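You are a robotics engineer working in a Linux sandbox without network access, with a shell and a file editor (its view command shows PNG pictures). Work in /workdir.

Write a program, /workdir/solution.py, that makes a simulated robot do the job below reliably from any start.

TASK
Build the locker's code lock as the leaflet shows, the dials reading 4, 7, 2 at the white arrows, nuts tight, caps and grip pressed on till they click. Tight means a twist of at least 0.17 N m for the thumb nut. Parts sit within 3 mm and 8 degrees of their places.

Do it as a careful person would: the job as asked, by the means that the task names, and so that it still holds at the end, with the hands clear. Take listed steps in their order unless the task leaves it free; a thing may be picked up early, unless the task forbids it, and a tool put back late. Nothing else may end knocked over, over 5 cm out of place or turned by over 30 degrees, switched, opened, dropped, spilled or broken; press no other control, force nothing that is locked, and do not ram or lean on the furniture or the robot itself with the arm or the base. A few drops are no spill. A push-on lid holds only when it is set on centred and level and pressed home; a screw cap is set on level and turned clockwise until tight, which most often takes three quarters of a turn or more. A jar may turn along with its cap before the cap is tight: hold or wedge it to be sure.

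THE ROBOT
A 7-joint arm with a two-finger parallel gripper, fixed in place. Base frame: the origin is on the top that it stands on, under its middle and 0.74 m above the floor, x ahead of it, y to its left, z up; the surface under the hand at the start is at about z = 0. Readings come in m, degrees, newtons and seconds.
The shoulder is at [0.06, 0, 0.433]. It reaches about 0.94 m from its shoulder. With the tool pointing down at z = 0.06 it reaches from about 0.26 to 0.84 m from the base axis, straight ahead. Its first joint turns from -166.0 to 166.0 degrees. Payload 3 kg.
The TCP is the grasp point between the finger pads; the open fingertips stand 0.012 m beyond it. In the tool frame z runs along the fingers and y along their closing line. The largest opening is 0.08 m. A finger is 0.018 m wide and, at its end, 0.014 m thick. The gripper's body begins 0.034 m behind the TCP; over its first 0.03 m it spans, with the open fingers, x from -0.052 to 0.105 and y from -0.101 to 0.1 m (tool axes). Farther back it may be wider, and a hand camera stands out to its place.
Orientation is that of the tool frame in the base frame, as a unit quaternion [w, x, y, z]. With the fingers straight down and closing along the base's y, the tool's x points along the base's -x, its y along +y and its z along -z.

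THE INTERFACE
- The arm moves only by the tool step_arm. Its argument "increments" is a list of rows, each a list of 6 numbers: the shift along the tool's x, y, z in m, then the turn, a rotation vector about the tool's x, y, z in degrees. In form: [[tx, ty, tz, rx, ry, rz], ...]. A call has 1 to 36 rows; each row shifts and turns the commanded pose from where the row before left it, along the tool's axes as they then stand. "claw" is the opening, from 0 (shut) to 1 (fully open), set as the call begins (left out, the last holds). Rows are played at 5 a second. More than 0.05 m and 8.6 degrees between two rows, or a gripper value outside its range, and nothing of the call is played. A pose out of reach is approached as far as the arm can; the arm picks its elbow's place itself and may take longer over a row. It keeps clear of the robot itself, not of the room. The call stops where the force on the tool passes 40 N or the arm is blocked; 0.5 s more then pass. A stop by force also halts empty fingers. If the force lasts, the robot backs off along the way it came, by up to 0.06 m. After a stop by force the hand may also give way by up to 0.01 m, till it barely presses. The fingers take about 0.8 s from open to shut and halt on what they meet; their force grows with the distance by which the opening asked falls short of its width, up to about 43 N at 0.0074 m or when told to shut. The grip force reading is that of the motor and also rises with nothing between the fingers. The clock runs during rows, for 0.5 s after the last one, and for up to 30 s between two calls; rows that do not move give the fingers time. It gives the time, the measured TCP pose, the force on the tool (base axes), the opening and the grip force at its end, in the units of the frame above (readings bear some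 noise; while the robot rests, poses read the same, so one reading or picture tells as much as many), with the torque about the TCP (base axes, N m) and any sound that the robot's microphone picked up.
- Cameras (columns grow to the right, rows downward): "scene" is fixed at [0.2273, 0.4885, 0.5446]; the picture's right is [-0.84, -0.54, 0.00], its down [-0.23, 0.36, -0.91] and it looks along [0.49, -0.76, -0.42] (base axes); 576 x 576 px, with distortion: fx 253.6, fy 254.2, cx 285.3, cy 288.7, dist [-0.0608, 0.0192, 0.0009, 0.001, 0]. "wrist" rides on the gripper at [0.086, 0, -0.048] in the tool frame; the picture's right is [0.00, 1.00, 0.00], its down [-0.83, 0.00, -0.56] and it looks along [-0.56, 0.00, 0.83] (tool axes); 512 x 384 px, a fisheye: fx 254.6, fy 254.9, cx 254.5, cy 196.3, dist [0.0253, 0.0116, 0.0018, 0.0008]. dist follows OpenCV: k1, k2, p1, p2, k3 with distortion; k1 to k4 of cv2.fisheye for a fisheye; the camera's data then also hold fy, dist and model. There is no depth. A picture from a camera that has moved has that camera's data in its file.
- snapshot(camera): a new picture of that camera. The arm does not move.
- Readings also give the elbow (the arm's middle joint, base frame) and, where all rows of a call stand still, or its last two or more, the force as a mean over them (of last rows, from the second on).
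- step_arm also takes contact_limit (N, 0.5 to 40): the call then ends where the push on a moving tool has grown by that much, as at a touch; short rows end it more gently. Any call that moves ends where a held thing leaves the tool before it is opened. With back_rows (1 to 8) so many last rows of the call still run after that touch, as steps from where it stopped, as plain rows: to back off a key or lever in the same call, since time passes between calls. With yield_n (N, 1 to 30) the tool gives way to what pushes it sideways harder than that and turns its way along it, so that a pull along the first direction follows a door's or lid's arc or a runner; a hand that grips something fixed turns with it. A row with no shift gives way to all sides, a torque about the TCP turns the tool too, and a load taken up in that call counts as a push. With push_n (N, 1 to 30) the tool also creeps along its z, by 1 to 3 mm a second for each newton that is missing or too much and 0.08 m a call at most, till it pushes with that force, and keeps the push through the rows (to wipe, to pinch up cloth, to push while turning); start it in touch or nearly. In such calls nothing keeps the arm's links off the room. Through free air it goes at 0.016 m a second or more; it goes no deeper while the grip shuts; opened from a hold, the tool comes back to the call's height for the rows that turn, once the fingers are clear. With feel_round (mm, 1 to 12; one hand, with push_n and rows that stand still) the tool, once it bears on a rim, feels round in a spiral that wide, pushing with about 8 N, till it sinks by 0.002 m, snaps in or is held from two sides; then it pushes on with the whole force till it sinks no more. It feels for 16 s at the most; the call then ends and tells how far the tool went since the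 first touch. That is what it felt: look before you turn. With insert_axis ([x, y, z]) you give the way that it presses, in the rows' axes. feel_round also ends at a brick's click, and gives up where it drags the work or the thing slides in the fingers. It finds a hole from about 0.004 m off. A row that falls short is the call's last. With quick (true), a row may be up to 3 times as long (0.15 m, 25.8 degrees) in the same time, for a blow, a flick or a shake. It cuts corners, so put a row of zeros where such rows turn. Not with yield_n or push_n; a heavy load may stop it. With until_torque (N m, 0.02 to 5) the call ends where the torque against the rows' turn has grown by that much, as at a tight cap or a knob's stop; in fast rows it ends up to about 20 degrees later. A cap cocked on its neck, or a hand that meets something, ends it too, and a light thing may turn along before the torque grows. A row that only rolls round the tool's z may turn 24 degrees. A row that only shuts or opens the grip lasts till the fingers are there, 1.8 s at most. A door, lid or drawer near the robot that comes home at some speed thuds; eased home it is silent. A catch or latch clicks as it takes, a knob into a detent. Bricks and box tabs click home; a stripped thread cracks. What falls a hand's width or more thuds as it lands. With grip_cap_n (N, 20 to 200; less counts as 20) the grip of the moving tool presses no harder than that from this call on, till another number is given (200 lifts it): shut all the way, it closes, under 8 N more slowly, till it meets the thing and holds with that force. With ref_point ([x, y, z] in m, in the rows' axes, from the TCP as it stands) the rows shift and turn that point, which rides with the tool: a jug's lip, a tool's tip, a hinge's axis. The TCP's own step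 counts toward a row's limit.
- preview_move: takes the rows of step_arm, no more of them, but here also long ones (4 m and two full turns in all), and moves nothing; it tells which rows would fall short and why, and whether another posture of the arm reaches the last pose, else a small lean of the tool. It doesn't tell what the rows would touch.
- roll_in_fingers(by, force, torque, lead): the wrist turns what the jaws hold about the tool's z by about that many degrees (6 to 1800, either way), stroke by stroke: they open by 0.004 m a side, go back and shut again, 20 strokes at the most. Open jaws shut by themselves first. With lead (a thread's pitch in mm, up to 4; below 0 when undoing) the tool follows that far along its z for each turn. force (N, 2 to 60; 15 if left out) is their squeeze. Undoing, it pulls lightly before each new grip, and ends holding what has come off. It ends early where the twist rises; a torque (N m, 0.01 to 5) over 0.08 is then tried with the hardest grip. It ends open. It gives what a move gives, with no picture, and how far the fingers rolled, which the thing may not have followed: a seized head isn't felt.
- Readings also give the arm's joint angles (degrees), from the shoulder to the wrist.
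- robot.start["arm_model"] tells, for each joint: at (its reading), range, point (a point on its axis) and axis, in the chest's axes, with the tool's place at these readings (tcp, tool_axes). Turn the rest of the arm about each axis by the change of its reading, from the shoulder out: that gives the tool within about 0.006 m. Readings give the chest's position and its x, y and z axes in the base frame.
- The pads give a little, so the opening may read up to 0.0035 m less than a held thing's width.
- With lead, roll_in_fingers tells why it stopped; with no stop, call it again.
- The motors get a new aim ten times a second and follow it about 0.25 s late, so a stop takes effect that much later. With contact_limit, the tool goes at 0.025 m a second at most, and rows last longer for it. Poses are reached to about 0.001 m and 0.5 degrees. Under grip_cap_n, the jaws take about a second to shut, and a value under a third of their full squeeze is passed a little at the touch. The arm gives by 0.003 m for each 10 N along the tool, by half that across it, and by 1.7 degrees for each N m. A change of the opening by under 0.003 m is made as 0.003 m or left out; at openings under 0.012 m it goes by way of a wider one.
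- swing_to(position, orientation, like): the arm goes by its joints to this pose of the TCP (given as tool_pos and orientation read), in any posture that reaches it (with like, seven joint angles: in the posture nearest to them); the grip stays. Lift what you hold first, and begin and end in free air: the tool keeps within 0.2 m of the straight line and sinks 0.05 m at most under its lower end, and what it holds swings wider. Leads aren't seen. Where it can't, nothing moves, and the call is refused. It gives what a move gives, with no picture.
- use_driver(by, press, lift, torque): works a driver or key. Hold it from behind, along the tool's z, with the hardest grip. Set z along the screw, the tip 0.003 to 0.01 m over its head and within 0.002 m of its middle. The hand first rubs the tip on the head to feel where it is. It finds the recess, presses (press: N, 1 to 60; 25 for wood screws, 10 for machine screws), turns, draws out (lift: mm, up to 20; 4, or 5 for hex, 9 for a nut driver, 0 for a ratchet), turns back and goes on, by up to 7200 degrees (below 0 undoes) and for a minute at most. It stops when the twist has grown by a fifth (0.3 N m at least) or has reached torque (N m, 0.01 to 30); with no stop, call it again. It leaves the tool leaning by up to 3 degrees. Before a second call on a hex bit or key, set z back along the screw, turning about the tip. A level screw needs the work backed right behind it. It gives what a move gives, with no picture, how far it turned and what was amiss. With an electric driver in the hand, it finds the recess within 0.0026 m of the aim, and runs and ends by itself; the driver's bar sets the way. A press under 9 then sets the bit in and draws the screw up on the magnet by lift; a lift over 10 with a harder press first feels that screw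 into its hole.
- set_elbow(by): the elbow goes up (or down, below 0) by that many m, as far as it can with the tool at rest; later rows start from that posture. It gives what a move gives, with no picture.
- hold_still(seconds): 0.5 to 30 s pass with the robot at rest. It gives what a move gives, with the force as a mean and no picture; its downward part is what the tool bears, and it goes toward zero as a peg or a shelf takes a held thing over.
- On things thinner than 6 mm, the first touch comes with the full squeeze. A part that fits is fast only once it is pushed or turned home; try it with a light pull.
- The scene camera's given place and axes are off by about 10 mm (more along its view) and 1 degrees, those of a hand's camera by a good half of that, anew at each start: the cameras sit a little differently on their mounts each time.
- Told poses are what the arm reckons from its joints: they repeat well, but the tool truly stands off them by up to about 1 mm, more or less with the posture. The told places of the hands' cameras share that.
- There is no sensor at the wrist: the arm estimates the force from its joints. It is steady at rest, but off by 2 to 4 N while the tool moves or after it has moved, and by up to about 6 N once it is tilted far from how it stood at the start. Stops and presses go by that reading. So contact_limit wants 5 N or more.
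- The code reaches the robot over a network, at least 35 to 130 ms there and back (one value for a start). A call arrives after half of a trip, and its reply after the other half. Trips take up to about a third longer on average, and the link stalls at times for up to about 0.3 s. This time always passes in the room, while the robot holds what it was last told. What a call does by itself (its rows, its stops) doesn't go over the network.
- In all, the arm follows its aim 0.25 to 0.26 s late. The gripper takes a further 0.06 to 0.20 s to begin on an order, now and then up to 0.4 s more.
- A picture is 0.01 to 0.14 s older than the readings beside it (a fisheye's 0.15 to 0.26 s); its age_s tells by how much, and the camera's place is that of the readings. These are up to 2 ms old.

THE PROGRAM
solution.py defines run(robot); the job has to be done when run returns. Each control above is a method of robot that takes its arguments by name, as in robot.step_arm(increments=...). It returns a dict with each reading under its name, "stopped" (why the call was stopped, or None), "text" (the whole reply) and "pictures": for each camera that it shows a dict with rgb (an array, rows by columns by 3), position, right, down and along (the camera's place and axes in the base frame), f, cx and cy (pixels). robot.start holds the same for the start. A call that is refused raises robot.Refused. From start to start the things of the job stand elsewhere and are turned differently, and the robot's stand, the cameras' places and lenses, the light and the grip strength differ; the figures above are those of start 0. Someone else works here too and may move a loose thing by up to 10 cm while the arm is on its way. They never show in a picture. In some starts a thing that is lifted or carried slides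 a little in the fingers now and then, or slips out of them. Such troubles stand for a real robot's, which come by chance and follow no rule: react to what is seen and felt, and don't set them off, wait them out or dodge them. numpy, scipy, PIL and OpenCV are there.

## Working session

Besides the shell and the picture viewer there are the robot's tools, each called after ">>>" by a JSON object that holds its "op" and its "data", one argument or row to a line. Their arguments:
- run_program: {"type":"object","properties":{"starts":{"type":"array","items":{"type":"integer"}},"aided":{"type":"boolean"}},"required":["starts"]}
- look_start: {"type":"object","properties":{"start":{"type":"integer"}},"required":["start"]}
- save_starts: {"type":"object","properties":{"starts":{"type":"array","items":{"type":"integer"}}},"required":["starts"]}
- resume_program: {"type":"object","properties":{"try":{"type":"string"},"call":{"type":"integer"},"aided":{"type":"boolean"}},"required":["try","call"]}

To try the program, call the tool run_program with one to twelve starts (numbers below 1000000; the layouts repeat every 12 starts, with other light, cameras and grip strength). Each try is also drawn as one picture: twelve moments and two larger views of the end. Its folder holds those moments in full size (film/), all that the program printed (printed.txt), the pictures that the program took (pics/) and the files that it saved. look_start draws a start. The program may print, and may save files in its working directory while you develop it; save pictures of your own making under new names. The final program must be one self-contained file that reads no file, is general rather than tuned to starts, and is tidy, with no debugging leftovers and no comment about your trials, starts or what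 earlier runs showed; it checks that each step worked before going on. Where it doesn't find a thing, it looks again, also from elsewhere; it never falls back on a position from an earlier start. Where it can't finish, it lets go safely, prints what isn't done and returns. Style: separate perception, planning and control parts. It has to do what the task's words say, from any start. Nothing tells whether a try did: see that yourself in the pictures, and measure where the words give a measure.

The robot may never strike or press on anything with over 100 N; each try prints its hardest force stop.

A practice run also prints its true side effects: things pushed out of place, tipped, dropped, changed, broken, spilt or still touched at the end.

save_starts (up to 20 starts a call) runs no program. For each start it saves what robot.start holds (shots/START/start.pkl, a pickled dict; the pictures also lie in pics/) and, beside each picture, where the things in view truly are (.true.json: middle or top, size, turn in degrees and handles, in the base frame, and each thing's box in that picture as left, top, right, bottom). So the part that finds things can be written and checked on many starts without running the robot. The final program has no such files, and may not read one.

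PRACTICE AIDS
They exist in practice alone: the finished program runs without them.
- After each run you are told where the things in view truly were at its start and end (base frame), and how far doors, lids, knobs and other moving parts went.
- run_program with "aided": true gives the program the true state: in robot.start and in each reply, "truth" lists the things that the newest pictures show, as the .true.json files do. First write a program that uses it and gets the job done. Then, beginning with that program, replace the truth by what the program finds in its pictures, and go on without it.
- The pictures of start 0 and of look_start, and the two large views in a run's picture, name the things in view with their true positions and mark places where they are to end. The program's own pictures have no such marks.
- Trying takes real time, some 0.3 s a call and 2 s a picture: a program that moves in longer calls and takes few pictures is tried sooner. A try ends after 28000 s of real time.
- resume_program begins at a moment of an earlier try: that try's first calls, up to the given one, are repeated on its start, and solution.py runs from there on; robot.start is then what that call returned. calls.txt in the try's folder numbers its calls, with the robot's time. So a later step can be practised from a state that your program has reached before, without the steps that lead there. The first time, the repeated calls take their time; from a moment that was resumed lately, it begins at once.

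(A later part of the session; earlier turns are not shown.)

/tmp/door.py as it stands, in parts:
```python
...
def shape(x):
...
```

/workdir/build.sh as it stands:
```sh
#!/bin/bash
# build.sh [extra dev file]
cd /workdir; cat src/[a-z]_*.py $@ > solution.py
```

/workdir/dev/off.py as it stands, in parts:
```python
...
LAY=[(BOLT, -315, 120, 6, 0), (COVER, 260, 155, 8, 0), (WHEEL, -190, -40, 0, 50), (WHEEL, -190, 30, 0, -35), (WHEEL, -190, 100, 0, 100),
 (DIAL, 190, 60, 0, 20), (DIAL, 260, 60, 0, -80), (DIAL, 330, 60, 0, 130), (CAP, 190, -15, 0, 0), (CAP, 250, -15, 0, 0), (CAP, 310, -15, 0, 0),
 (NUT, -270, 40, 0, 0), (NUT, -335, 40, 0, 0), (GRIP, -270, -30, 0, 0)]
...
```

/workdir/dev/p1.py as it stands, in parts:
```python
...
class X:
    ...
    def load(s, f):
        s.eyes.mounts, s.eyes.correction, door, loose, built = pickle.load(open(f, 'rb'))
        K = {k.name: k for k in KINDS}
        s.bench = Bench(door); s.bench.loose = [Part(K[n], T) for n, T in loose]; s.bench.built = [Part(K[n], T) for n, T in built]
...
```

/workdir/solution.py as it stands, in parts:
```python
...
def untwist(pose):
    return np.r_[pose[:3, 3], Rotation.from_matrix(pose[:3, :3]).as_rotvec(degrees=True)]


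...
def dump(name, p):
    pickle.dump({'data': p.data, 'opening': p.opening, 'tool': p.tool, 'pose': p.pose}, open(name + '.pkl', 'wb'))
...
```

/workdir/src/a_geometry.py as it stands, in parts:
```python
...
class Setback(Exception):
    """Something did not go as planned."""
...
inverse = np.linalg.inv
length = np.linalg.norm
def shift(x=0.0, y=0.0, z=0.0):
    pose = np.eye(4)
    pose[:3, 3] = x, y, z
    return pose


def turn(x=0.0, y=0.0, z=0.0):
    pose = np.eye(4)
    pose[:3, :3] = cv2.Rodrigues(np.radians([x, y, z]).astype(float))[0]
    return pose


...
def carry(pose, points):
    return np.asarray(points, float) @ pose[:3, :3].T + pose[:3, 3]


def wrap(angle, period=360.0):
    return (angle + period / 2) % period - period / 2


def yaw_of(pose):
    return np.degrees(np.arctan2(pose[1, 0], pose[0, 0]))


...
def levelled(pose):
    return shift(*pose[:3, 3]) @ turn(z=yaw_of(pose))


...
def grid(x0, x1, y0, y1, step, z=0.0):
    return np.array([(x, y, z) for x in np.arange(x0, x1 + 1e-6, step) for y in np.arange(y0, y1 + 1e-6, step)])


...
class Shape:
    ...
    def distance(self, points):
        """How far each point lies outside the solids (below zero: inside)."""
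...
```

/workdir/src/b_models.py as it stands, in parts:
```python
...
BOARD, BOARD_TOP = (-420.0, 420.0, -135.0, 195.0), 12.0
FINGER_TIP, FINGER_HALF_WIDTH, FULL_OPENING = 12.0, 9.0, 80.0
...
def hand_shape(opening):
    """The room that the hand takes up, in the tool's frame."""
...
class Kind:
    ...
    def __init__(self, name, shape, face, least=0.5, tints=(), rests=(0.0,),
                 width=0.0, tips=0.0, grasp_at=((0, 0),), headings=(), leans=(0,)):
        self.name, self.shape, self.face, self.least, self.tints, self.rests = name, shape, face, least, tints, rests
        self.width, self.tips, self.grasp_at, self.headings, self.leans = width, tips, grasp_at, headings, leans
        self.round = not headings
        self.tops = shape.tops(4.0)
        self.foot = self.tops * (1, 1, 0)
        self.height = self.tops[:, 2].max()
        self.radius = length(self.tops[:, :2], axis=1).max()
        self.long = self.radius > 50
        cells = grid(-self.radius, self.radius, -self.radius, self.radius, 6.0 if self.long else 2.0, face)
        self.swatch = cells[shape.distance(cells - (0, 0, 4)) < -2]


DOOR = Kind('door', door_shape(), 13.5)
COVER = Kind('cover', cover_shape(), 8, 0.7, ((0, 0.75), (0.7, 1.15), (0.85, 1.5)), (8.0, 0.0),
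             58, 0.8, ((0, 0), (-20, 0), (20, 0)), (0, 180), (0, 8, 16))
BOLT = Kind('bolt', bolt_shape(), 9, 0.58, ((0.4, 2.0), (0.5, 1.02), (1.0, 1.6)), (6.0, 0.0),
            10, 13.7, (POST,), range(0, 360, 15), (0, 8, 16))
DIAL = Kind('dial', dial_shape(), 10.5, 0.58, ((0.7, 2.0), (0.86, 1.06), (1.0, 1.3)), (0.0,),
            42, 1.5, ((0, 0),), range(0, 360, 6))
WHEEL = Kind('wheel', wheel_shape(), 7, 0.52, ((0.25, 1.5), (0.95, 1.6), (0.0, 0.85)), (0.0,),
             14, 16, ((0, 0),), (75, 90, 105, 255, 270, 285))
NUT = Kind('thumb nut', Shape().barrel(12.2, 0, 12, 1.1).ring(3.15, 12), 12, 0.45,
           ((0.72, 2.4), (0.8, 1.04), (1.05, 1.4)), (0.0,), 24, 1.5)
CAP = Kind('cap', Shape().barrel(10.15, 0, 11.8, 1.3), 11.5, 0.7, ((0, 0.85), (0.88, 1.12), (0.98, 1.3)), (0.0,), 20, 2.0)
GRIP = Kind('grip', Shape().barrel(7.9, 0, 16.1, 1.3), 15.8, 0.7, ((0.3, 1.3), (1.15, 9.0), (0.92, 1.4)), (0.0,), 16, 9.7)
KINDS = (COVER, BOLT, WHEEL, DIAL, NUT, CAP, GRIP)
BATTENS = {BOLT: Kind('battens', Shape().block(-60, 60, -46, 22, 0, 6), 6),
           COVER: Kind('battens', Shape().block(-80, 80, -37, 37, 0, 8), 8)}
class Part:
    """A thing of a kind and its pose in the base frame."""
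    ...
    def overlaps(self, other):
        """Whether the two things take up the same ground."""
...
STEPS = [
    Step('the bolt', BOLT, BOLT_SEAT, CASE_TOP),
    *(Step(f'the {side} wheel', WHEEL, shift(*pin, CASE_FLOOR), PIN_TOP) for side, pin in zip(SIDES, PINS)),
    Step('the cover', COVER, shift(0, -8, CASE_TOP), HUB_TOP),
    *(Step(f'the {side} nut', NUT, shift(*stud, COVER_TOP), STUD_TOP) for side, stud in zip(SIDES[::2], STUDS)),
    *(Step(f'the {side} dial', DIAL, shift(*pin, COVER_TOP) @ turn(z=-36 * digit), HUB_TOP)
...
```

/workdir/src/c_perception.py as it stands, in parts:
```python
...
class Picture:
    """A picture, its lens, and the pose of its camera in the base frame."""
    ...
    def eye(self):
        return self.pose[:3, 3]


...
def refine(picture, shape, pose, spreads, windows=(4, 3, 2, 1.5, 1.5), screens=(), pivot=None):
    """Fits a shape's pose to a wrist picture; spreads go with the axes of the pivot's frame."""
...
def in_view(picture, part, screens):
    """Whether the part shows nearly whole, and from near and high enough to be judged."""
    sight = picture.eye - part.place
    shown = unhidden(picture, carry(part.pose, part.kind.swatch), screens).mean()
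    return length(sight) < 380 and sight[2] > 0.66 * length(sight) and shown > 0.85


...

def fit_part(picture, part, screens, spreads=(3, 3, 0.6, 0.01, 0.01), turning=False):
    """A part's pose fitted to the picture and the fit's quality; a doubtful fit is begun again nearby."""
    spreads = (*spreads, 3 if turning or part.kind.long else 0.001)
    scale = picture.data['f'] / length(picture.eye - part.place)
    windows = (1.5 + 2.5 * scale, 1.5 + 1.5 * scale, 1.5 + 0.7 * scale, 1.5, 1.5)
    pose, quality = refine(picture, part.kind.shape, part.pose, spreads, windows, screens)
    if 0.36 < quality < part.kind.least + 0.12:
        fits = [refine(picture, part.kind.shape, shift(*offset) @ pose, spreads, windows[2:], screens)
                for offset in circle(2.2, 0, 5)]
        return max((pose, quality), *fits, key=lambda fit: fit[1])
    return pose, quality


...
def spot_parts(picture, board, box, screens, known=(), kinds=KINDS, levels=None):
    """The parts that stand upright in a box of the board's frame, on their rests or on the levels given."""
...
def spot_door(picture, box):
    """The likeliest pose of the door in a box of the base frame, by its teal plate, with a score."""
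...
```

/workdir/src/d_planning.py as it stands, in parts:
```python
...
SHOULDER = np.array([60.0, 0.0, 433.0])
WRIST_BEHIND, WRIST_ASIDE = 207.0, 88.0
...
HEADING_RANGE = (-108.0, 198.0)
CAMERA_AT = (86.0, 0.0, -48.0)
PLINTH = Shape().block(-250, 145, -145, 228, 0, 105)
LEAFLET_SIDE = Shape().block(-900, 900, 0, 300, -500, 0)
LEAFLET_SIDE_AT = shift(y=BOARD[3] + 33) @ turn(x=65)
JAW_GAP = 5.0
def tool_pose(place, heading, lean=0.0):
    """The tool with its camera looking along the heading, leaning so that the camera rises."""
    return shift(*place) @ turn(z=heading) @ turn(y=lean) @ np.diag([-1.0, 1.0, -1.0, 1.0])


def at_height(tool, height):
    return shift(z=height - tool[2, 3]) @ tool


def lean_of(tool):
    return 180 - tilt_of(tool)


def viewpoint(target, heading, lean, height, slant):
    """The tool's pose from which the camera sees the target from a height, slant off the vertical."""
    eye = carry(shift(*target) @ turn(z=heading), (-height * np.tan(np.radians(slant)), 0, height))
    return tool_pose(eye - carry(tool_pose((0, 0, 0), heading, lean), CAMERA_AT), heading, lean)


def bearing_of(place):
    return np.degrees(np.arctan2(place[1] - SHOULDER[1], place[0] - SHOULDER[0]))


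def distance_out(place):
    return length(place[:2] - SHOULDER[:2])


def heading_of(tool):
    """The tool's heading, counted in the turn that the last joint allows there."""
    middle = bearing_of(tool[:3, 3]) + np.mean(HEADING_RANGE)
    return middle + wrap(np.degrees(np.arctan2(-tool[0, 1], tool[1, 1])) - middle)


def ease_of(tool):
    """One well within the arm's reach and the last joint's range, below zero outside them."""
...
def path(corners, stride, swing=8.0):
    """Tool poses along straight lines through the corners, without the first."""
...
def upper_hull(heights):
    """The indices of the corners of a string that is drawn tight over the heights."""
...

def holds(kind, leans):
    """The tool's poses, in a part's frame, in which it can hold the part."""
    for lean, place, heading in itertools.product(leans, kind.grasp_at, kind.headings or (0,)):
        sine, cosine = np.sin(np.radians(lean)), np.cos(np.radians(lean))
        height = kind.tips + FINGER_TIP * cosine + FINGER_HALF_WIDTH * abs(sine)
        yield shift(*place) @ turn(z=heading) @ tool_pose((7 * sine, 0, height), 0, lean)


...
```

View /tmp/l1.png

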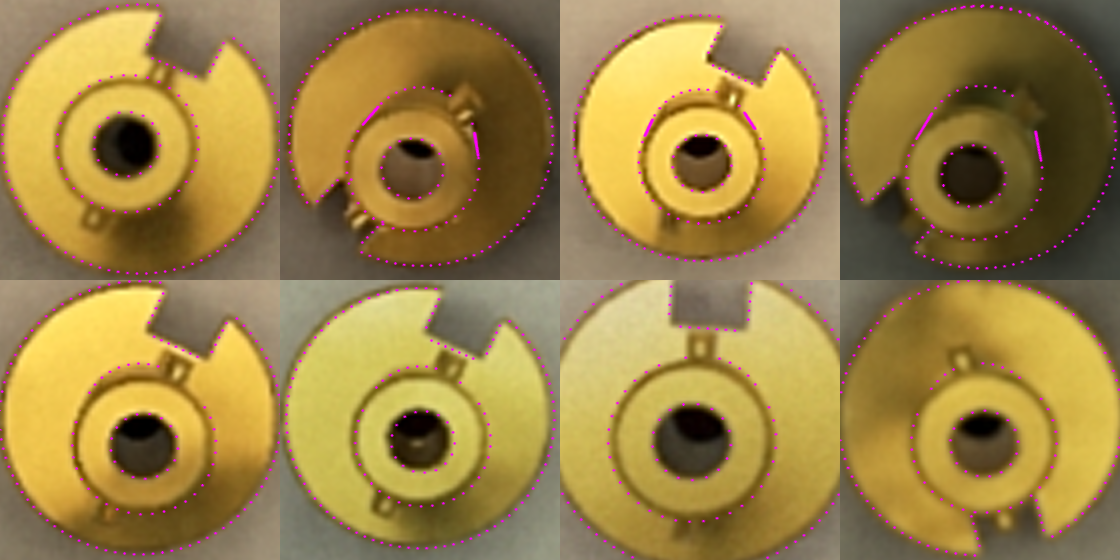

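```bash
cd /workdir && python3 - <<'E'
s=open('src/c_perception.py').read()
s=s.replace("spreads=(3, 3, 0.6, 0.01, 0.01), turning=False","spreads=(3, 3, 0.05, 0.01, 0.01), turning=False")
s=s.rstrip('\n')+'''


def locate_door(picture, box, screens=()):
    """The door's pose in a wrist picture, sought in a box of the base frame, or None."""
    rough, _ = spot_door(picture, box)
    fits = [refine(picture, DOOR.shape, rough @ turn(z=yaw), (15, 15, 3, 0.5, 0.5, 4), (9, 7, 5, 4, 3, 2, 1.5),
                   [(shape, rough @ turn(z=yaw) @ seat) for shape, seat in screens]) for yaw in (0, 180)]
    pose, quality = max(fits, key=lambda fit: fit[1])
    return shift(*pose[:2, 3], BOARD_TOP) @ turn(z=yaw_of(pose)) if quality > 0.6 else None


class Eyes:
    """Takes pictures, and puts right what the robot tells of its hand camera's place."""

    def __init__(self, robot):
        self.robot = robot
        self.mounts = []
        self.correction = np.eye(4)

    def overview(self):
        return Picture(self.robot.snapshot(camera='scene')['pictures']['scene'])

    def look(self, tool, opening):
        picture = Picture(self.robot.snapshot(camera='wrist')['pictures']['wrist'], opening)
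        self.mounts.append(inverse(tool) @ picture.told)
        picture.tool = picture.told @ inverse(np.mean(self.mounts, 0))
        picture.pose = picture.told @ self.correction
        return picture

    def calibrate(self, pictures, door):
        """Finds the camera's true place from views of the door. Returns the door's pose, or None."""
        told = np.mean(self.mounts, 0)
        for picture in pictures:
            picture.tool = picture.told @ inverse(told)
        for lift in (0, 5, -5, 10, -10):
            pose, mount, quality = calibrate(pictures, shift(z=lift) @ door, told)
            if quality > 0.68:
                self.correction = inverse(told) @ mount
                return pose
        return None


'''
open('src/c_perception.py','w').write(s)

s=open('src/d_planning.py').read()
old=s[s.index("def holds("):]
new='''def holds(kind, leans, tips):
    """The tool's poses, in a part's frame, in which it can hold the part."""
    for lean, place, heading in itertools.product(leans, kind.grasp_at, kind.headings or (0,)):
        sine, cosine = np.sin(np.radians(lean)), np.cos(np.radians(lean))
        height = tips + FINGER_TIP * cosine + FINGER_HALF_WIDTH * sine
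        yield shift(*place) @ turn(z=heading) @ tool_pose((7 * sine, 0, height), 0, lean)


def alike(kind, pose):
    """The poses in which a part lies just as it does in this one."""
    return [pose @ turn(z=yaw) for yaw in (range(0, 360, 15) if kind.round else (0,))]


def best_first(rated):
    return [item for merit, item in sorted(rated, key=lambda pair: -pair[0]) if np.isfinite(merit)]


def around(place, reach):
    return place[0] - reach, place[0] + reach, place[1] - reach, place[1] + reach


class Bench:
    """What is known of the work place: the door, the parts built onto it, the loose ones and their battens."""

    def __init__(self, door):
        self.board = door
        self.door = Part(DOOR, door)
        self.built = []
        self.loose = []
        self.battens = []
        self.failed = []

    def things(self, skip=None):
        return [thing for thing in (self.door, *self.built, *self.loose, *self.battens) if thing is not skip]

    def screens(self, skip=None):
        """The shapes that may hide a thing; the loose parts are left out, as they may have been moved."""
        return [(thing.kind.shape, thing.pose) for thing in (self.door, *self.built) if thing is not skip]

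    def tops(self, skip=None):
        return np.vstack([carry(thing.pose, thing.kind.tops) for thing in self.things(skip)])

    def move_door(self, pose):
        change = levelled(pose) @ inverse(self.door.pose)
        for thing in (self.door, *self.built):
            thing.pose = change @ thing.pose

    def update(self, seen, judged):
        """Takes in the parts seen, in place of those that were judged anew or stood where they stand."""
        self.loose = [part for part in self.loose if part not in judged and not any(map(part.overlaps, seen))] + seen
        for part in seen:
            if part.kind in BATTENS and abs(part.place[2] - self.board[2, 3] - part.kind.rests[0]) < 3:
                under = Part(BATTENS[part.kind], at_height(part.pose, self.board[2, 3]))
                self.battens = [other for other in self.battens if not other.overlaps(under)] + [under]

    def lacks(self, kind):
        """Whether fewer parts of the kind are known than the leaflet takes."""
        return sum(part.kind is kind for part in self.built + self.loose) < sum(step.kind is kind for step in STEPS)

    def merit(self, tool, hand, tops):
        """How good a pose is for the hand among the things' tops; minus infinity if it won't do."""
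        ease = ease_of(tool)
        if ease < 0:
            return -np.inf
        corners = carry(tool, hand.corners())
        near = tops[(length(tops[:, :2] - tool[:2, 3], axis=1) < 150) & (tops[:, 2] > corners[:, 2].min() - 12)]
        gap = min(hand.distance(carry(inverse(tool), near)).min(initial=12), PLINTH.distance(corners).min(),
                  LEAFLET_SIDE.distance(carry(inverse(self.board @ LEAFLET_SIDE_AT), corners)).min())
        failures = sum(length(other[:3, 3] - tool[:3, 3]) < 70 and abs(heading_of(other) - heading_of(tool)) < 25
                       for other in self.failed)
        return ease + gap / 6 - 1.5 * failures if gap > 0.3 else -np.inf

    def grasps(self, part, goal, leans, tips, heading):
        """Pairs of tool poses that take the part up and set it at the goal, the best first."""
        hand, tops = hand_shape(part.kind.width + 2 * JAW_GAP), self.tops(part)

        def best(pose, hold, lift, liked):
            tools = [turned @ hold for turned in alike(part.kind, pose)]
            return max(((self.merit(tool, hand, tops) - abs(heading_of(tool) - liked) / 400, tool)
                        for tool in tools if ease_of(shift(z=lift) @ tool) >= 0),
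                       key=lambda pair: pair[0], default=(-np.inf, None))

        plans = []
        for hold in holds(part.kind, leans, tips):
            start, up = best(part.pose, hold, 25, heading)
            if np.isfinite(start):
                end, down = best(goal, hold, 35, bearing_of(goal[:3, 3]) + np.mean(HEADING_RANGE))
                plans.append((start + end - lean_of(hold) / 16, (up, down)))
        return best_first(plans)

    def grasp_for(self, part, step, heading):
        """The best pair of tool poses that takes the part to the step's seat, or None."""
        plans = self.grasps(part, self.door.pose @ step.seat, part.kind.leans, part.kind.tips, heading)
        return plans[0] if plans else None

    def free_spots(self, part):
        """Poses on the bare board in which the part could lie, clear of all things, the handiest first."""
        kind, others = part.kind, self.things(part)
        tops = np.vstack([carry(other.pose, other.kind.tops) for other in others if other.kind is not DOOR]
                         + [carry(self.door.pose, grid(-130, 130, -75, 75, 10))])
        rated = []
        for place in carry(self.board, grid(*(np.array(BOARD) + (30, -30, 25, -25)), 20)):
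            awkward = max(abs(distance_out(place) - 500) - 130, 0)
            if awkward > 70 or length(tops[:, :2] - place[:2], axis=1).min() < 28:
                continue
            for yaw in (0,) if kind.round else range(0, 360, 30):
                pose = shift(*place) @ turn(z=yaw_of(self.board) + yaw)
                x, y, _ = carry(inverse(self.board) @ pose, kind.foot).T
                edge = min(x.min() - BOARD[0], BOARD[1] - x.max(), y.min() - BOARD[2], BOARD[3] - y.max())
                gap = kind.shape.distance(carry(inverse(pose), tops) * (1, 1, 0) + (0, 0, 3)).min()
                if edge > 10 and gap > 15:
                    rated.append((min(gap, 45) / 15 + min(edge, 30) / 30 - awkward / 30 - length(place - part.place) / 150, pose))
        return best_first(rated)

    def way_nearer(self, part, step, heading):
        """A spot on the board from which the part can go to its seat, and the tool poses that take it there."""
        for spot in self.free_spots(part)[:150]:
            plans = self.grasps(part, spot, range(0, 41, 8), part.kind.lowest_tips, heading)
            there = part.pose
            part.pose = spot
            onward = plans and self.grasp_for(part, step, heading)
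            part.pose = there
            if onward:
                return spot, *plans[0]
        return None

    def way_down(self, part, held):
        """A spot on the board for the part in the hand and the tool's pose there, or None."""
        hand, tops = hand_shape(part.kind.width + 2 * JAW_GAP), self.tops()
        for spot in self.free_spots(part):
            for pose in alike(part.kind, spot):
                if self.merit(pose @ inverse(held), hand, tops) > 1:
                    return pose, pose @ inverse(held)
        return None

    def views(self, target, height, slants, heading):
        """Tool poses from which to look at the target; the first slant and the heading are preferred."""
        hand, tops, rated = hand_shape(FULL_OPENING), self.tops(), []
        for slant, lean, swing in itertools.product(slants, (0, 15, 30, 40), range(-180, 180, 20)):
            if 14 <= slant + lean <= 45:
                tool = viewpoint(target, heading + swing, lean, height + 0.9 * lean, slant)
                rated.append((self.merit(tool, hand, tops) - lean / 30 - abs(slant - slants[0]) / 6 - abs(swing) / 200, tool))
        return best_first(rated)

    def route(self, start, goal, load=None):
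        """The corners of a low way over all things; load holds a carried part's points in the tool's frame."""
        line = [start, *path([start, goal], 15.0)]
        tops = self.tops()
        ground = self.board[2, 3] + (BOLT.height + 8 if load is None else 0)
        body = hand_shape(FULL_OPENING).corners()
        body = body[body[:, 2] <= -34]
        tips = [(x, y, FINGER_TIP) for x in (-9, 9) for y in (-55, 55)]
        heights = []
        for tool in line:
            apart = length(tops[:, :2] - tool[:2, 3], axis=1)
            needs = [tool[2, 3]]
            for points in (body, tips) if load is None else (body, tips, load):
                offsets = carry(tool, points) - tool[:3, 3]
                under = tops[apart < length(offsets[:, :2], axis=1).max() + 12, 2]
                needs.append(under.max(initial=ground) + 8 - offsets[:, 2].min())
            heights.append(max(needs))
        return [at_height(line[index], heights[index]) for index in upper_hull(np.array(heights))] + [goal]


'''
open('src/d_planning.py','w').write(s.replace(old,new))
s=open('src/b_models.py').read()
s=s.replace("        self.round = not headings\n","        self.round = not headings\n        self.lowest_tips = min(tips, 2.5) if self.round else tips\n")
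open('src/b_models.py','w').write(s)
E
cat > /tmp/a.py <<'E'
exec(open('/workdir/dev/off.py').read())
for s in range(12,24):
    door=pickle.load(open('/workdir/dev/cal18.pkl','rb'))[s][0]
    b=Bench(door);b.update([Part(k,door@shift(x,y,z)@turn(z=yaw)) for k,x,y,z,yaw in LAY],[])
    h=0;out=[];t=time.time()
    for step in STEPS:
        part=min((p for p in b.loose if p.kind is step.kind),key=lambda p:length(p.place-b.door.place))
        v=b.views(part.place,130+(40 if part.kind.long else 0),(0,8,-8,16,-16,25),h)
        e=carry(v[0],CAMERA_AT)-part.place;sl=np.degrees(np.arctan2(length(e[:2]),e[2]))
        plan=b.grasp_for(part,step,h);tag=''
        if plan is None:
            w=b.way_nearer(part,step,h)
            if w is None: out.append('FAIL');b.loose.remove(part);continue
            part.pose=w[0];sp=inverse(door)@w[0];tag='[%d %d,%d]'%(round(lean_of(w[1])),sp[0,3],sp[1,3]);plan=b.grasp_for(part,step,h)
        up,down=plan;hand=hand_shape(part.kind.width+10);tops=b.tops(part)
        out.append('%s%s%s%s:%.1f/%.1f'%(step.kind.name[:2],tag,'L%d'%round(lean_of(up)) if lean_of(up)>1 else '','S%d'%round(sl) if sl>1 else '',b.merit(up,hand,tops),b.merit(down,hand,tops)))
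        b.loose.remove(part);part.pose=door@step.seat;b.built.append(part);h=heading_of(down)
    print(s,'%.0fs'%(time.time()-t),' '.join(out))
E
python3 /tmp/a.py
```

```text
12 2s boL16:2.4/1.3 wh:3.0/2.0 wh:3.0/2.0 wh:3.0/2.0 co:1.1/1.5 th:2.7/1.2 th[24 -190,-89]:3.0/1.2 di:3.0/1.2 di:3.0/1.2 di:3.0/1.2 ca:3.0/1.7 ca:3.0/1.7 ca:2.9/1.7 gr:3.0/1.2
13 2s bo:2.3/1.2 wh:3.0/2.0 wh:3.0/2.0 wh:3.0/2.0 co:0.9/1.5 th:2.2/1.2 th[24 -150,150]:2.8/1.2 di:3.0/1.2 di:3.0/1.2 di[32 269,-90]:3.0/1.2 ca:3.0/1.7 ca:3.0/1.7 ca:3.0/1.7 gr[16 -130,129]:3.0/1.2
14 2s bo:2.4/1.2 wh:3.0/2.0 wh:3.0/2.0 wh:3.0/2.0 co:1.1/1.5 th:3.0/1.2 th:2.0/1.2 di:3.0/1.2 di:3.0/1.2 di:3.0/1.2 ca:3.0/1.7 ca:3.0/1.7 ca:2.8/1.7 gr:3.0/1.2
15 3s boL8:2.7/1.3 wh:3.0/2.0 wh:3.0/2.0 wh:3.0/2.0 co:1.1/1.5 th[8 -130,150]:3.0/1.2 th[32 -130,150]:2.8/1.2 di:3.0/1.2 di:3.0/1.2 di[16 270,-90]:3.0/1.2 ca:3.0/1.7 ca:3.0/1.7 ca:3.0/1.7 gr[16 -130,130]:3.0/1.2
16 2s boL16:2.5/1.3 wh:3.0/2.0 wh:3.0/2.0 wh:3.0/2.0 co:1.1/1.5 th:2.8/1.2 th[24 -190,-89]:3.0/1.2 di:3.0/1.2 di:3.0/1.2 di:3.0/1.2 ca:3.0/1.7 ca:3.0/1.7 ca:2.7/1.7 gr:3.0/1.2
17 2s boL16:2.1/1.3 wh:3.0/2.0 wh:3.0/2.0 wh:3.0/2.0 co:1.1/1.5 th:2.4/1.2 th[32 -70,130]:3.0/1.2 di:3.0/1.2 di:3.0/1.2 di:3.0/1.2 ca:3.0/1.7 ca:3.0/1.7 ca:2.9/1.7 gr:3.0/1.2
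18 2s bo:3.0/1.2 wh:3.0/2.0 wh:3.0/2.0 wh:3.0/2.0 co:1.1/1.5 th:3.0/1.2 th:3.0/1.2 di:3.0/1.2 di:3.0/1.2 di:3.0/1.2 ca:3.0/1.7 ca:3.0/1.7 ca:3.0/1.7 gr:3.0/1.2
19 4s bo:3.0/1.2 wh:3.0/2.0 wh:3.0/2.0 wh:3.0/2.0 FAIL th:3.0/2.6 th:1.9/2.6 di:3.0/2.6 di[8 50,150]:3.0/2.6 di[32 50,150]:3.0/2.6 ca:3.0/1.7 ca:3.0/1.7 ca[24 70,129]:3.0/1.7 gr:2.9/1.2
20 6s boL16:3.0/1.2 wh:3.0/2.0 wh:3.0/2.0 wh:3.0/1.7 co:1.1/1.5 th[8 -110,150]:3.0/1.2 th[32 -110,150]:2.8/1.2 di:3.0/1.2 di:3.0/1.2 FAIL ca:3.0/1.7 ca:3.0/1.7 ca:2.8/2.3 gr[16 -110,130]:3.0/1.5
21 2s bo:2.1/1.2 wh:3.0/2.0 wh:3.0/2.0 wh:3.0/2.0 co:1.1/1.5 th:3.0/1.2 th[8 -190,-29]:3.0/1.2 di:3.0/1.2 di:3.0/1.2 di:3.0/1.2 ca:3.0/1.7 ca:3.0/1.7 ca:2.5/1.7 gr:3.0/1.2
22 2s bo:3.0/1.2 wh:3.0/2.0 wh:3.0/2.0 wh:3.0/2.0 co:1.1/1.5 th:3.0/1.2 th:3.0/1.2 di:3.0/1.2 di:3.0/1.2 di:3.0/1.2 ca:3.0/1.7 ca:2.7/1.7 ca:2.5/1.7 gr:3.0/1.2
23 2s boL8:2.8/1.3 wh:3.0/2.0 wh:3.0/2.0 wh:3.0/2.0 co:1.1/1.5 th:3.0/1.2 th[16 -189,-50]:3.0/1.2 di:3.0/1.2 di:3.0/1.2 di:3.0/1.2 ca:3.0/1.7 ca:3.0/1.7 ca[8 110,129]:3.0/1.7 gr:3.0/1.2/workdir/src/b_models.py:145: RuntimeWarning: Mean of empty slice.
  if (one.kind.shape.distance(points) < -1).mean() > 0.1:
numpy/_core/_methods.py:144: RuntimeWarning: invalid value encountered in scalar divide
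  ret = ret.dtype.type(ret / rcount)
```

```bash
cd /workdir && python3 - <<'E'
s=open('src/b_models.py').read()
s=s.replace("shape.distance(cells - (0, 0, 4)) < -2]","shape.distance(cells - (0, 0, face - 3)) < -2]")
open('src/b_models.py','w').write(s)
s=open('src/d_planning.py').read()
s=s.replace("FINGER_HALF_WIDTH * sine\n","FINGER_HALF_WIDTH * abs(sine)\n").replace("range(0, 41, 8), part.kind.lowest_tips","(-14, -8, 0, 8, 16, 24, 32, 40), part.kind.lowest_tips")
open('src/d_planning.py','w').write(s)
E
cat > /tmp/b.py <<'E'
exec(open('/workdir/dev/off.py').read())
door=pickle.load(open('/workdir/dev/cal18.pkl','rb'))[19][0]
b=Bench(door);b.update([Part(k,door@shift(x,y,z)@turn(z=yaw)) for k,x,y,z,yaw in LAY],[])
part=[p for p in b.loose if p.kind is COVER][0]
hand=hand_shape(68);tops=b.tops(part)
for hold in holds(COVER,(8,16,24),.8):
    tool=part.pose@hold
    if abs(wrap(heading_of(tool)-180))>90: continue
    c=carry(tool,hand.corners())
    g=door@STEPS[4].seat@hold
    print(hold[:2,3],round(lean_of(hold)),'ease %.2f %.2f'%(ease_of(tool),ease_of(shift(z=25)@tool)),'gap %.1f'%hand.distance(carry(inverse(tool),tops)).min(),'leaf %.1f'%LEAFLET_SIDE.distance(carry(inverse(b.board@LEAFLET_SIDE_AT),c)).min(),'goal ease %.2f gap %.1f'%(ease_of(g),hand.distance(carry(inverse(g),tops)).min()))
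import json
for s in range(12):
    for f in glob.glob(f'/workdir/shots/{s}/pics/*.true.json'):
        th=json.load(open(f))['things'];d=[t for t in th if 'door' in t['name']];l=[t for t in th if 'leaflet' in t['name']]
        if d and l:
            D=shift(*1000*np.array(d[0]['centre']))@turn(z=d[0]['yaw']);print(s,carry(inverse(D),1000*np.array(l[0]['centre']))[:2].round(),wrap(l[0]['yaw']-d[0]['yaw']),l[0]['size']);break
E
python3 /tmp/b.py
```

```text
[-0.97  0.  ] 8 ease -0.40 -0.13 gap 0.8 leaf 0.1 goal ease 1.00 gap 3.1
[-20.97   0.  ] 8 ease 0.30 0.57 gap 0.8 leaf 0.1 goal ease 1.00 gap 3.1
[19.03  0.  ] 8 ease -1.10 -0.84 gap 0.8 leaf 0.1 goal ease 1.00 gap 3.1
[-1.93  0.  ] 16 ease 0.35 0.65 gap 1.1 leaf -1.5 goal ease 1.00 gap 3.2
[-21.93   0.  ] 16 ease 1.00 1.00 gap 1.1 leaf -1.5 goal ease 1.00 gap 3.2
[18.07  0.  ] 16 ease -0.34 -0.05 gap 1.1 leaf -1.5 goal ease 1.00 gap 3.2
[-2.85  0.  ] 24 ease 0.94 1.00 gap 1.6 leaf -3.4 goal ease 1.00 gap 3.4
[-22.85   0.  ] 24 ease 1.00 1.00 gap 1.6 leaf -3.4 goal ease 1.00 gap 3.4
[17.15  0.  ] 24 ease 0.25 0.57 gap 1.6 leaf -3.4 goal ease 1.00 gap 3.4
0 [ 24. 321.] 1.0 [0.42, 0.193, 0.265]
1 [-49. 354.] -1.0 [0.42, 0.193, 0.265]
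8 [ 31. 366.] -2.0 [0.42, 0.193, 0.265]
```

```bash
cd /workdir && sed -i 's/BOARD\[3\] + 33) @ turn(x=65)/BOARD[3] + 36) @ turn(x=65)/' src/d_planning.py && cat > src/e_arm.py <<'E'
# ============================================================================ control

TOUCH, NUDGE, PRESS = 6.0, 12.0, 30.0
NUT_TORQUE = 0.25


class Arm:
    """Moves the tool through poses and keeps the latest readings."""

    def __init__(self, robot):
        self.robot = robot
        self.heard = ''
        self.note(robot.start)

    def note(self, reply):
        w, x, y, z = reply['orientation']
        self.pose = shift(*(1000 * np.array(reply['tool_pos'])))
        self.pose[:3, :3] = Rotation.from_quat([x, y, z, w]).as_matrix()
        self.elbow = 1000 * np.array(reply['elbow'])
        self.opening = 1000 * reply['opening']
        self.stopped = reply['stopped']
        self.heard += ' '.join(line for line in reply['text'].splitlines() if line.startswith('heard'))

    def call(self, control, **arguments):
        try:
            self.note(getattr(self.robot, control)(**arguments))
        except self.robot.Refused as refusal:
            raise Setback(f'the robot refused a move: {refusal}') from refusal

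    def follow(self, poses, **options):
        """Plays the poses, one a row. Tells whether the arm went through without a stop."""
        for first in range(0, len(poses), 36):
            chain = [self.pose, *poses[first:first + 36]]
            steps = [untwist(inverse(before) @ after) for before, after in zip(chain, chain[1:])]
            self.call('step_arm', increments=[(step / (1000, 1000, 1000, 1, 1, 1)).tolist() for step in steps], **options)
            if self.stopped:
                return False
        return True

    def move(self, *goals, stride=35.0, rest=1, **options):
        """Goes through the goals in straight lines, by at most stride a row."""
        return self.follow(path([self.pose, *goals], stride) + [goals[-1]] * rest, **options)

    def off(self, goal):
        return length(self.pose[:3, 3] - goal[:3, 3])

    def elbow_aside(self):
        """How far the elbow has swung out of the upright plane through shoulder and wrist."""
        wrist, elbow = carry(self.pose, (0, 0, -WRIST_BEHIND)) - SHOULDER, self.elbow - SHOULDER
        return abs(wrist[0] * elbow[1] - wrist[1] * elbow[0]) / length(wrist[:2])

    def travel(self, *goals, **options):
        """Goes through free air and comes to rest at the last goal, the elbow up."""
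        self.move(*goals, rest=4, **options)
        if not self.stopped and (self.elbow_aside() > 60 or self.off(goals[-1]) > 2.5):
            self.call('set_elbow', by=0.2)
            self.move(goals[-1], rest=4)
        if self.stopped or self.off(goals[-1]) > 3:
            raise Setback(self.stopped or 'the arm fell short')

    def lower(self, goal, above):
        """Lines up over the goal and goes down to it till the tool meets something. Returns the height left."""
        for height, stride in ((above + 4, 10), (above, 2.5)):
            if not self.move(shift(z=height) @ goal, stride=stride):
                raise Setback(self.stopped)
        return self.sink(goal, TOUCH)

    def sink(self, goal, limit):
        self.move(goal, stride=3, contact_limit=limit)
        return self.pose[2, 3] - goal[2, 3]

    def rise(self, height):
        self.move(shift(z=height) @ self.pose, stride=8)

    def push(self, force, **options):
        """Presses straight down with a force."""
        down = carry(inverse(self.pose), self.pose[:3, 3] - (0, 0, 1))
        self.follow([self.pose] * 12, push_n=force, insert_axis=down.tolist(), **options)

    def jaws(self, opening):
        self.follow([self.pose] * 5, claw=min(opening / FULL_OPENING, 1.0))


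E
cat > src/f_job.py <<'E'
class Job:
    """Goes through the leaflet's steps, checking each one and mending what goes wrong."""

    def __init__(self, robot):
        self.arm, self.eyes = Arm(robot), Eyes(robot)
        self.bench = None
        self.part = None
        self.held = None
        self.done = []

    # ------------------------------------------------------------------ moving and looking

    def go(self, goal, **options):
        """Travels to the goal over all things, with whatever is in the hand."""
        load = None if self.held is None else carry(self.held, self.part.kind.foot)
        try:
            self.arm.travel(*self.bench.route(self.arm.pose, goal, load), **options)
        except Setback:
            self.bench.failed.append(goal)
            raise

    def look(self):
        return self.eyes.look(self.arm.pose, self.arm.opening)

    def look_at(self, target, height, slants, swing=0.0):
        """A picture of the target, taken with the empty hand wide open."""
        views = self.bench.views(target, height, slants, heading_of(self.arm.pose) + swing)
        if not views:
            raise Setback('there is no place to look from')
        self.go(views[0], claw=1.0)
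        return self.look()

    def find_door(self):
        """Finds the door from afar, then calibrates the hand's camera on it."""
        arm = self.arm
        rough, _ = spot_door(self.eyes.overview(), (100, 900, -700, 700))
        places = [rough[:3, 3], *(carry(shift(SHOULDER[0]) @ turn(z=bearing), (480, 0, 0)) for bearing in (0, 50, -50))]
        for place, swing in itertools.product(places, (45, -45)):
            arm.travel(at_height(arm.pose, 340), at_height(viewpoint(place, bearing_of(place) + swing, 15, 300, 5), 340), claw=1.0)
            door = locate_door(self.look(), around(place, 300))
            if door is None:
                continue
            self.bench = Bench(door)
            views = [view for x, heading in ((-100, 90), (100, 90), (0, 180), (100, 270), (-100, 270), (0, 0))
                     for view in self.bench.views(carry(door, (x, 0, 20)), 170, (22, 14, 35), yaw_of(door) + heading)[:1]]
            pictures = []
            for view in sorted(views, key=heading_of):
                self.go(view)
                pictures.append(self.look())
            door = self.eyes.calibrate(pictures, door)
            if door is not None:
                self.bench = Bench(door)
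                return
        raise Setback('the door was not found')

    def review(self, picture, box):
        """Brings the list of loose parts up to date with what a picture shows in a box of the board's frame."""
        bench = self.bench
        screens = bench.screens()
        judged = [part for part in bench.loose if in_view(picture, part, screens)]
        bench.update(spot_parts(picture, bench.board, box, screens, judged), judged)

    def survey(self, kinds):
        """Looks over the board, and again from elsewhere, till all parts of the kinds are known."""
        bench = self.bench
        rounds = ((250, 0, grid(-280, 280, 30, 30, 280)), (190, 180, grid(-340, 340, -55, 115, 170)))
        for height, swing, spots in rounds:
            targets = list(carry(bench.board, spots))
            while targets and any(map(bench.lacks, kinds)):
                targets.sort(key=lambda target: length(target - self.arm.pose[:3, 3]))
                self.review(self.look_at(targets.pop(0), height, (24, 14, 35), swing), np.array(BOARD) + (-20, 20, -20, 20))

    def inspect(self, part):
        """Looks at a part from straight above; returns it as it is found there."""
        bench, kind = self.bench, part.kind
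        for swing in (0, 120):
            picture = self.look_at(part.place, 170 if kind.long else 125, (0, 8, -8, 16, -16, 25), swing)
            self.review(picture, around(carry(inverse(bench.board), part.place), 60 + kind.radius))
            part = next((other for other in bench.loose if other.kind is kind and length(other.place - part.place) < 15), None)
            if part is None:
                raise Setback(f'the {kind.name} is no longer where it was seen')
            pose = orient(picture, part, bench.screens()) if kind in (WHEEL, DIAL) else part.pose
            if pose is not None:
                part.pose = pose
                return part
        raise Setback(f'the turn of the {kind.name} could not be read')

    # ------------------------------------------------------------------ handling

    def grasp(self, part, tool):
        """Takes a loose part with the tool at this pose, after a last look at it."""
        arm, kind = self.arm, part.kind
        above = kind.height - kind.lowest_tips + 2
        self.go(shift(z=above + 8) @ tool, claw=(kind.width + 2 * JAW_GAP) / FULL_OPENING)
        picture = self.look()
        pose, quality = fit_part(picture, part, self.bench.screens(), (1.5, 1.5, 0.2, 0.01, 0.01))
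        if quality < kind.least - 0.1 or length(pose[:3, 3] - part.place) > 5:
            raise Setback(f'the {kind.name} has been moved')
        tool, part.pose = pose @ inverse(part.pose) @ tool, pose
        if arm.lower(tool, above) > 2.5 and arm.sink(tool, TOUCH) > 2.5 or arm.off(tool) > 4:
            self.bench.failed.append(tool)
            raise Setback(f'the fingers met something beside the {kind.name}')
        if arm.stopped:
            arm.rise(1)
        arm.jaws(0)
        self.bench.loose.remove(part)
        self.part, self.held = part, inverse(arm.pose) @ pose
        self.check_grip()

    def check_grip(self):
        if not -4 < self.arm.opening - self.part.kind.width < 2:
            raise Setback(f'the {self.part.kind.name} is not in the fingers as it should be')

    def see_held(self, picture):
        """Measures how the part sits in the fingers."""
        kind = self.part.kind
        self.check_grip()
        pose, quality = refine(picture, kind.shape, picture.tool @ self.held,
                               (0.5, 0.3, 0.8, 0.3, 2, 0.001 if kind.round else 2), pivot=picture.tool)
        if quality < kind.least - 0.15:
            raise Setback(f'the {kind.name} has shifted in the fingers')
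        self.held = inverse(picture.tool) @ pose

    def let_go(self):
        """Opens the jaws a little and lifts them clear."""
        self.arm.jaws(self.arm.opening + 9)
        self.held = None
        self.withdraw()

    def withdraw(self):
        self.arm.move(self.bench.route(self.arm.pose, shift(z=10) @ self.arm.pose)[-2], stride=12)

    def set_down(self, spot, tool):
        """Puts the part in the hand on a spot of the board."""
        part = self.part
        self.go(shift(z=14) @ tool)
        self.check_grip()
        self.arm.lower(shift(z=-3) @ tool, 8)
        part.pose = at_height(levelled(self.arm.pose @ self.held), spot[2, 3])
        self.bench.loose.append(part)
        self.let_go()
        return part

    def pick_up(self, step):
        """Takes a part for the step, by way of a handier spot if need be. Returns the tool's pose at the seat."""
        bench, kind = self.bench, step.kind
        if not any(part.kind is kind for part in bench.loose):
            self.survey([kind])
        parts = [part for part in bench.loose if part.kind is kind]
        if not parts:
            raise Setback(f'no {kind.name} was found')
        part = self.inspect(min(parts, key=lambda part: length(part.place - bench.door.place)))
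        if bench.grasp_for(part, step, heading_of(self.arm.pose)) is None:
            way = bench.way_nearer(part, step, heading_of(self.arm.pose))
            if way is None:
                raise Setback(f'the {kind.name} lies where it cannot be taken')
            spot, up, down = way
            self.grasp(part, up)
            part = self.inspect(self.set_down(spot, down))
        plan = bench.grasp_for(part, step, heading_of(self.arm.pose))
        if plan is None:
            raise Setback(f'there is no way to take the {kind.name} to its seat')
        self.grasp(part, plan[0])
        return plan[1]

    # ------------------------------------------------------------------ fitting

    def see_door(self, picture, seat):
        """Brings the door's pose up to date, most exactly at a seat."""
        bench = self.bench
        screens = bench.screens(bench.door) + ([] if self.held is None else [(self.part.kind.shape, picture.tool @ self.held)])
        pose, quality = refine(picture, DOOR.shape, bench.door.pose, (2, 2, 1.5, 0.2, 0.2, 0.4),
                               (7, 5, 4, 3, 2, 1.5, 1.5), screens, bench.door.pose @ seat)
        if quality < 0.55:
            raise Setback('the door is not where it was')
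        bench.move_door(levelled(pose @ seat) @ inverse(seat))

    def aim(self, step, seat, tool):
        """Holds the part over its seat and looks. Returns the tool's pose with the part seated."""
        self.go(shift(z=step.rise + 14) @ tool)
        picture = self.look()
        self.see_held(picture)
        self.see_door(picture, seat)
        goal = self.bench.door.pose @ seat
        if not step.kind.round:
            tool = turn(z=yaw_of(goal) - yaw_of(tool @ self.held)) @ tool
        return shift(*(goal[:3, 3] - (tool @ self.held)[:3, 3])) @ tool

    def insert(self, step, tool):
        """Lowers the part into its place, easing it in where it catches. Tells whether it went in."""
        arm, kind = self.arm, step.kind
        deep, enough = shift(z=-2) @ tool, kind.proud + 3.5
        if arm.lower(deep, step.rise + 4) < enough or arm.sink(deep, NUDGE) < enough:
            return True
        middle = levelled(tool @ self.held)
        for yaw in (3, -3, 6, -6) if kind in (WHEEL, DIAL) else ():
            turned = middle @ turn(z=yaw) @ inverse(middle) @ deep
            arm.move(at_height(turned, arm.pose[2, 3] + 2.5), stride=3)
            if arm.sink(turned, TOUCH) < enough:
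                return True
        arm.push(NUDGE, feel_round=3)
        return arm.pose[2, 3] - deep[2, 3] < enough

    def screw_on(self, tool):
        """Runs the nut down its stud and tightens it."""
        arm = self.arm
        for _ in range(7):
            arm.call('roll_in_fingers', by=720, lead=1, torque=NUT_TORQUE)
            if 'twist' in (arm.stopped or ''):
                break
            arm.move(shift(z=2) @ tool, stride=3)
        arm.move(shift(z=1.5) @ tool, stride=3)
        arm.jaws(0)
        tight = not arm.follow([arm.pose @ turn(z=angle) for angle in range(4, 64, 4)], until_torque=NUT_TORQUE)
        arm.follow([arm.pose @ turn(z=angle) for angle in range(8, 64, 8)])
        return tight

    def press_on(self, tool):
        """Presses a cap or the grip home with the shut fingertips. Tells whether it clicked."""
        arm, kind = self.arm, self.part.kind
        top = carry(self.part.pose, (0, 0, kind.face + FINGER_TIP))
        over = tool_pose(top, heading_of(tool))
        self.go(shift(z=12) @ over, claw=0.0)
        arm.lower(shift(z=-2) @ over, kind.proud + 5)
        arm.push(PRESS)
        if 'snap' not in arm.heard:
            arm.move(shift(z=-8) @ arm.pose, stride=0.7)
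        self.withdraw()
        return 'snap' in arm.heard

    def confirm(self, step, seat):
        """Checks by eye that the part sits in its place."""
        bench, kind = self.bench, step.kind
        picture = self.look_at(carry(bench.door.pose, seat[:3, 3]), 170 if kind.long else 125, (0, 8, 16))
        self.see_door(picture, seat)
        part = Part(kind, bench.door.pose @ seat)
        pose, quality = fit_part(picture, part, bench.screens(), (2, 2, 0.3, 0.01, 0.01))
        if kind in (WHEEL, DIAL):
            pose = orient(picture, Part(kind, pose), bench.screens())
        error = None if pose is None else untwist(inverse(bench.door.pose @ step.seat) @ pose)
        if error is None or quality < kind.least - 0.1 or length(error[:3]) > 2.8 or abs(error[5]) > 6.5:
            raise Setback(f'{step.name} does not sit right')
        bench.built.append(Part(kind, pose))

    def fit(self, step):
        """Takes a part and fits it as the step says."""
        arm, kind = self.arm, step.kind
        seat = step.seat
        tool = self.pick_up(step)
        arm.heard = ''
        for _ in range(3):
            tool = self.aim(step, seat, tool)
            if self.insert(step, tool):
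                break
        else:
            raise Setback(f'{step.name} would not go in')
        self.part.pose = self.bench.door.pose @ seat
        fast = kind is not NUT or self.screw_on(tool)
        self.let_go()
        if kind in (CAP, GRIP) and 'snap' not in arm.heard:
            fast = self.press_on(tool)
        self.confirm(step, seat)
        if not fast:
            raise Setback(f'{step.name} is not fast')

    def recover(self):
        """Frees the hand after a setback."""
        if self.held is not None and self.arm.opening > 5:
            self.withdraw()
            way = self.bench.way_down(self.part, self.held)
            self.set_down(*way)
        else:
            self.held = None
            self.withdraw()

    def build(self):
        self.find_door()
        self.survey(KINDS)
        for step in STEPS:
            for attempt in range(4):
                try:
                    self.fit(step)
                    break
                except Setback as setback:
                    print(f'{step.name}: {setback}')
                    self.recover()
            else:
                raise Setback(step.name)
            self.done.append(step)


def run(robot):
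    job = Job(robot)
    job.build()
E
python3 - <<'E'
s=open('/workdir/src/b_models.py').read()
s=s.replace("headings=(), leans=(0,)):","headings=(), leans=(0,), proud=0.0):").replace("        self.round = not headings\n","        self.proud, self.round = proud, not headings\n")
s=s.replace("(0.0,), 24, 1.5)","(0.0,), 24, 1.5, proud=7.2)").replace("(0.0,), 20, 2.0)","(0.0,), 20, 2.0, proud=2.0)").replace("(0.0,), 16, 9.7)","(0.0,), 16, 9.7, proud=2.0)")
open('/workdir/src/b_models.py','w').write(s)
E
cat > dev/log.py <<'E'


# ---------------------------------------------------------------- dev hooks
import pickle, os, time, traceback
LOG = open('log.txt', 'w')
def fmt(v): return ' '.join('%.1f' % x for x in np.ravel(v))
def log(*a): print(*a, file=LOG, flush=True)
N = {'pic': 0, 'call': 0, 'time': 0}
_look = Eyes.look
def look(self, tool, opening):
    p = _look(self, tool, opening); N['call'] += 1; N['pic'] += 1
    import sys
    f = sys._getframe(2); name = f.f_code.co_name
    if name == 'look_at': name = f.f_back.f_code.co_name
    pickle.dump({'data': p.data, 'opening': p.opening, 'tool': p.tool, 'pose': p.pose}, open('p%d.pkl' % N['pic'], 'wb'))
    log('  pic', N['pic'], name)
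    return p
Eyes.look = look
_note = Arm.note
def note(self, reply):
    _note(self, reply); self.reply = reply; N['call'] += 1; N['time'] = reply['time']
    heard = [l for l in reply['text'].splitlines() if l.startswith('heard')]
    if heard or (self.stopped and 'contact' not in self.stopped and 'touch' not in self.stopped): log('    !! t%.0f' % N['time'], self.stopped, heard, 'op %.1f' % self.opening, 'at', fmt(self.pose[:3, 3]))
Arm.note = note
_sink = Arm.sink
def sink(self, goal, limit):
    r = _sink(self, goal, limit); log('    sink', limit, 'err', fmt(self.pose[:3, 3] - goal[:3, 3]), 'F', fmt(self.reply['wrist_force']), 'stop' if self.stopped else ''); return r
Arm.sink = sink
_push = Arm.push
def push(self, force, **o):
    b = self.pose; _push(self, force, **o); log('    push', force, o, fmt(self.pose[:3, 3] - b[:3, 3]), 'F', fmt(self.reply['wrist_force']))
Arm.push = push
_refine = refine
def refine(picture, shape, pose, spreads, windows=(4, 3, 2, 1.5, 1.5), screens=(), pivot=None):
    import sys
    T, q = _refine(picture, shape, pose, spreads, windows, screens, pivot)
    name = sys._getframe(1).f_code.co_name
    if name.startswith('see_'):
        pv = pose if pivot is None else pivot
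        log('   ', name, fmt(untwist(inverse(pv) @ T @ inverse(pose) @ pv)), 'q %.2f' % q)
    return T, q
_fit_part = fit_part
def fit_part(picture, part, *a, **k):
    import sys
    T, q = _fit_part(picture, part, *a, **k)
    name = sys._getframe(1).f_code.co_name
    if name not in ('spot_parts', 'orient', '<listcomp>'): log('    fit', name, fmt(untwist(inverse(part.pose) @ T)), 'q %.2f' % q)
    return T, q
_orient = orient
def orient(picture, part, screens):
    T = _orient(picture, part, screens); log('    orient', T is not None and fmt(untwist(inverse(part.pose) @ T))); return T
_update = Bench.update
def update(self, seen, judged):
    old = list(self.loose); _update(self, seen, judged)
    def d(p): return '%s(%s)' % (p.kind.name, ' '.join('%.0f' % v for v in carry(inverse(self.board), p.place)))
    def diff(A, B): return [d(p) for p in A if not any(o.kind is p.kind and length(o.place - p.place) < 6 for o in B)]
    if diff(old, self.loose) or diff(self.loose, old): log('    gone', diff(old, self.loose), 'new', diff(self.loose, old))
Bench.update = update
ALL = {k.name: k for k in (*KINDS, DOOR)}
def pack(ps): return [(p.kind.name if p.kind.name in ALL else ('b' if p.kind is BATTENS[BOLT] else 'c'), p.pose) for p in ps]
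def unpack(ps): return [Part({**ALL, 'b': BATTENS[BOLT], 'c': BATTENS[COVER]}[n], T) for n, T in ps]
_fit = Job.fit
def fit(self, step):
    b = self.bench; i = STEPS.index(step)
    if not os.path.exists('state%d.pkl' % i):
        pickle.dump((self.eyes.mounts, self.eyes.correction, b.board, b.door.pose, pack(b.loose), pack(b.built), pack(b.battens)), open('state%d.pkl' % i, 'wb'))
    log('STEP', i, step.name, 'call~%d t %.1f' % (N['call'], N['time']))
    try: _fit(self, step)
    except Setback as e:
        log('  SETBACK', e); raise
Job.fit = fit
_run = run
def run(robot):
    if os.path.exists('/workdir/dev/resume.txt') and robot.start['time'] > 0:
        f = open('/workdir/dev/resume.txt').read().strip(); i = int(f.split('state')[-1].split('.')[0])
        def find_door(self):
            self.eyes.mounts, self.eyes.correction, board, door, loose, built, battens = pickle.load(open(f, 'rb'))
            b = self.bench = Bench(board); b.door.pose = door; b.loose, b.built, b.battens = unpack(loose), unpack(built), unpack(battens)
            self.done = STEPS[:i]
        Job.find_door = find_door
    try: _run(robot)
    except Exception:
        log(traceback.format_exc()); print('CRASH', traceback.format_exc()[-300:])
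E
sed -i 's/        for step in STEPS:\n            for attempt/XX/' src/f_job.py; python3 - <<'E'
s=open('/workdir/src/f_job.py').read()
s=s.replace("        for step in STEPS:\n            for attempt","        for step in STEPS[len(self.done):]:\n            for attempt")
open('/workdir/src/f_job.py','w').write(s)
E
python3 /tmp/a.py | grep -E "^(13|19|20)"; ./build.sh dev/log.py; python3 -m pyflakes solution.py 2>&1 | head
```

```text
13 2s bo:2.3/1.2 wh:3.0/2.0 wh:3.0/2.0 wh:3.0/2.0 co:0.9/1.5 th:2.2/1.2 th[24 -150,150]:3.0/1.2 di:3.0/1.2 di:3.0/1.2 di[8 269,-90]:3.0/1.2 ca:3.0/1.7 ca:3.0/1.7 ca:3.0/1.7 gr[14 -130,129]:3.0/1.2
19 3s bo:3.0/1.2 wh:3.0/2.0 wh:3.0/2.0 wh:3.0/2.0 coL16:1.2/1.5 th:3.0/1.2 th:1.9/1.2 di:3.0/1.2 di[14 50,150]:3.0/1.2 di[32 50,150]:3.0/1.2 ca:3.0/1.7 ca:3.0/1.7 ca[24 70,129]:3.0/1.7 gr:2.9/1.2
20 2s boL16:3.0/1.2 wh:3.0/2.0 wh:3.0/2.0 wh:3.0/1.7 co:1.1/1.5 th[8 -110,150]:3.0/1.2 th[32 -110,150]:3.0/1.2 di:3.0/1.2 di:3.0/1.2 di[14 209,-90]:3.0/1.2 ca:3.0/1.7 ca:3.0/1.7 ca:2.8/1.7 gr[14 -110,130]:3.0/1.2
python3.13: No module named pyflakes
```

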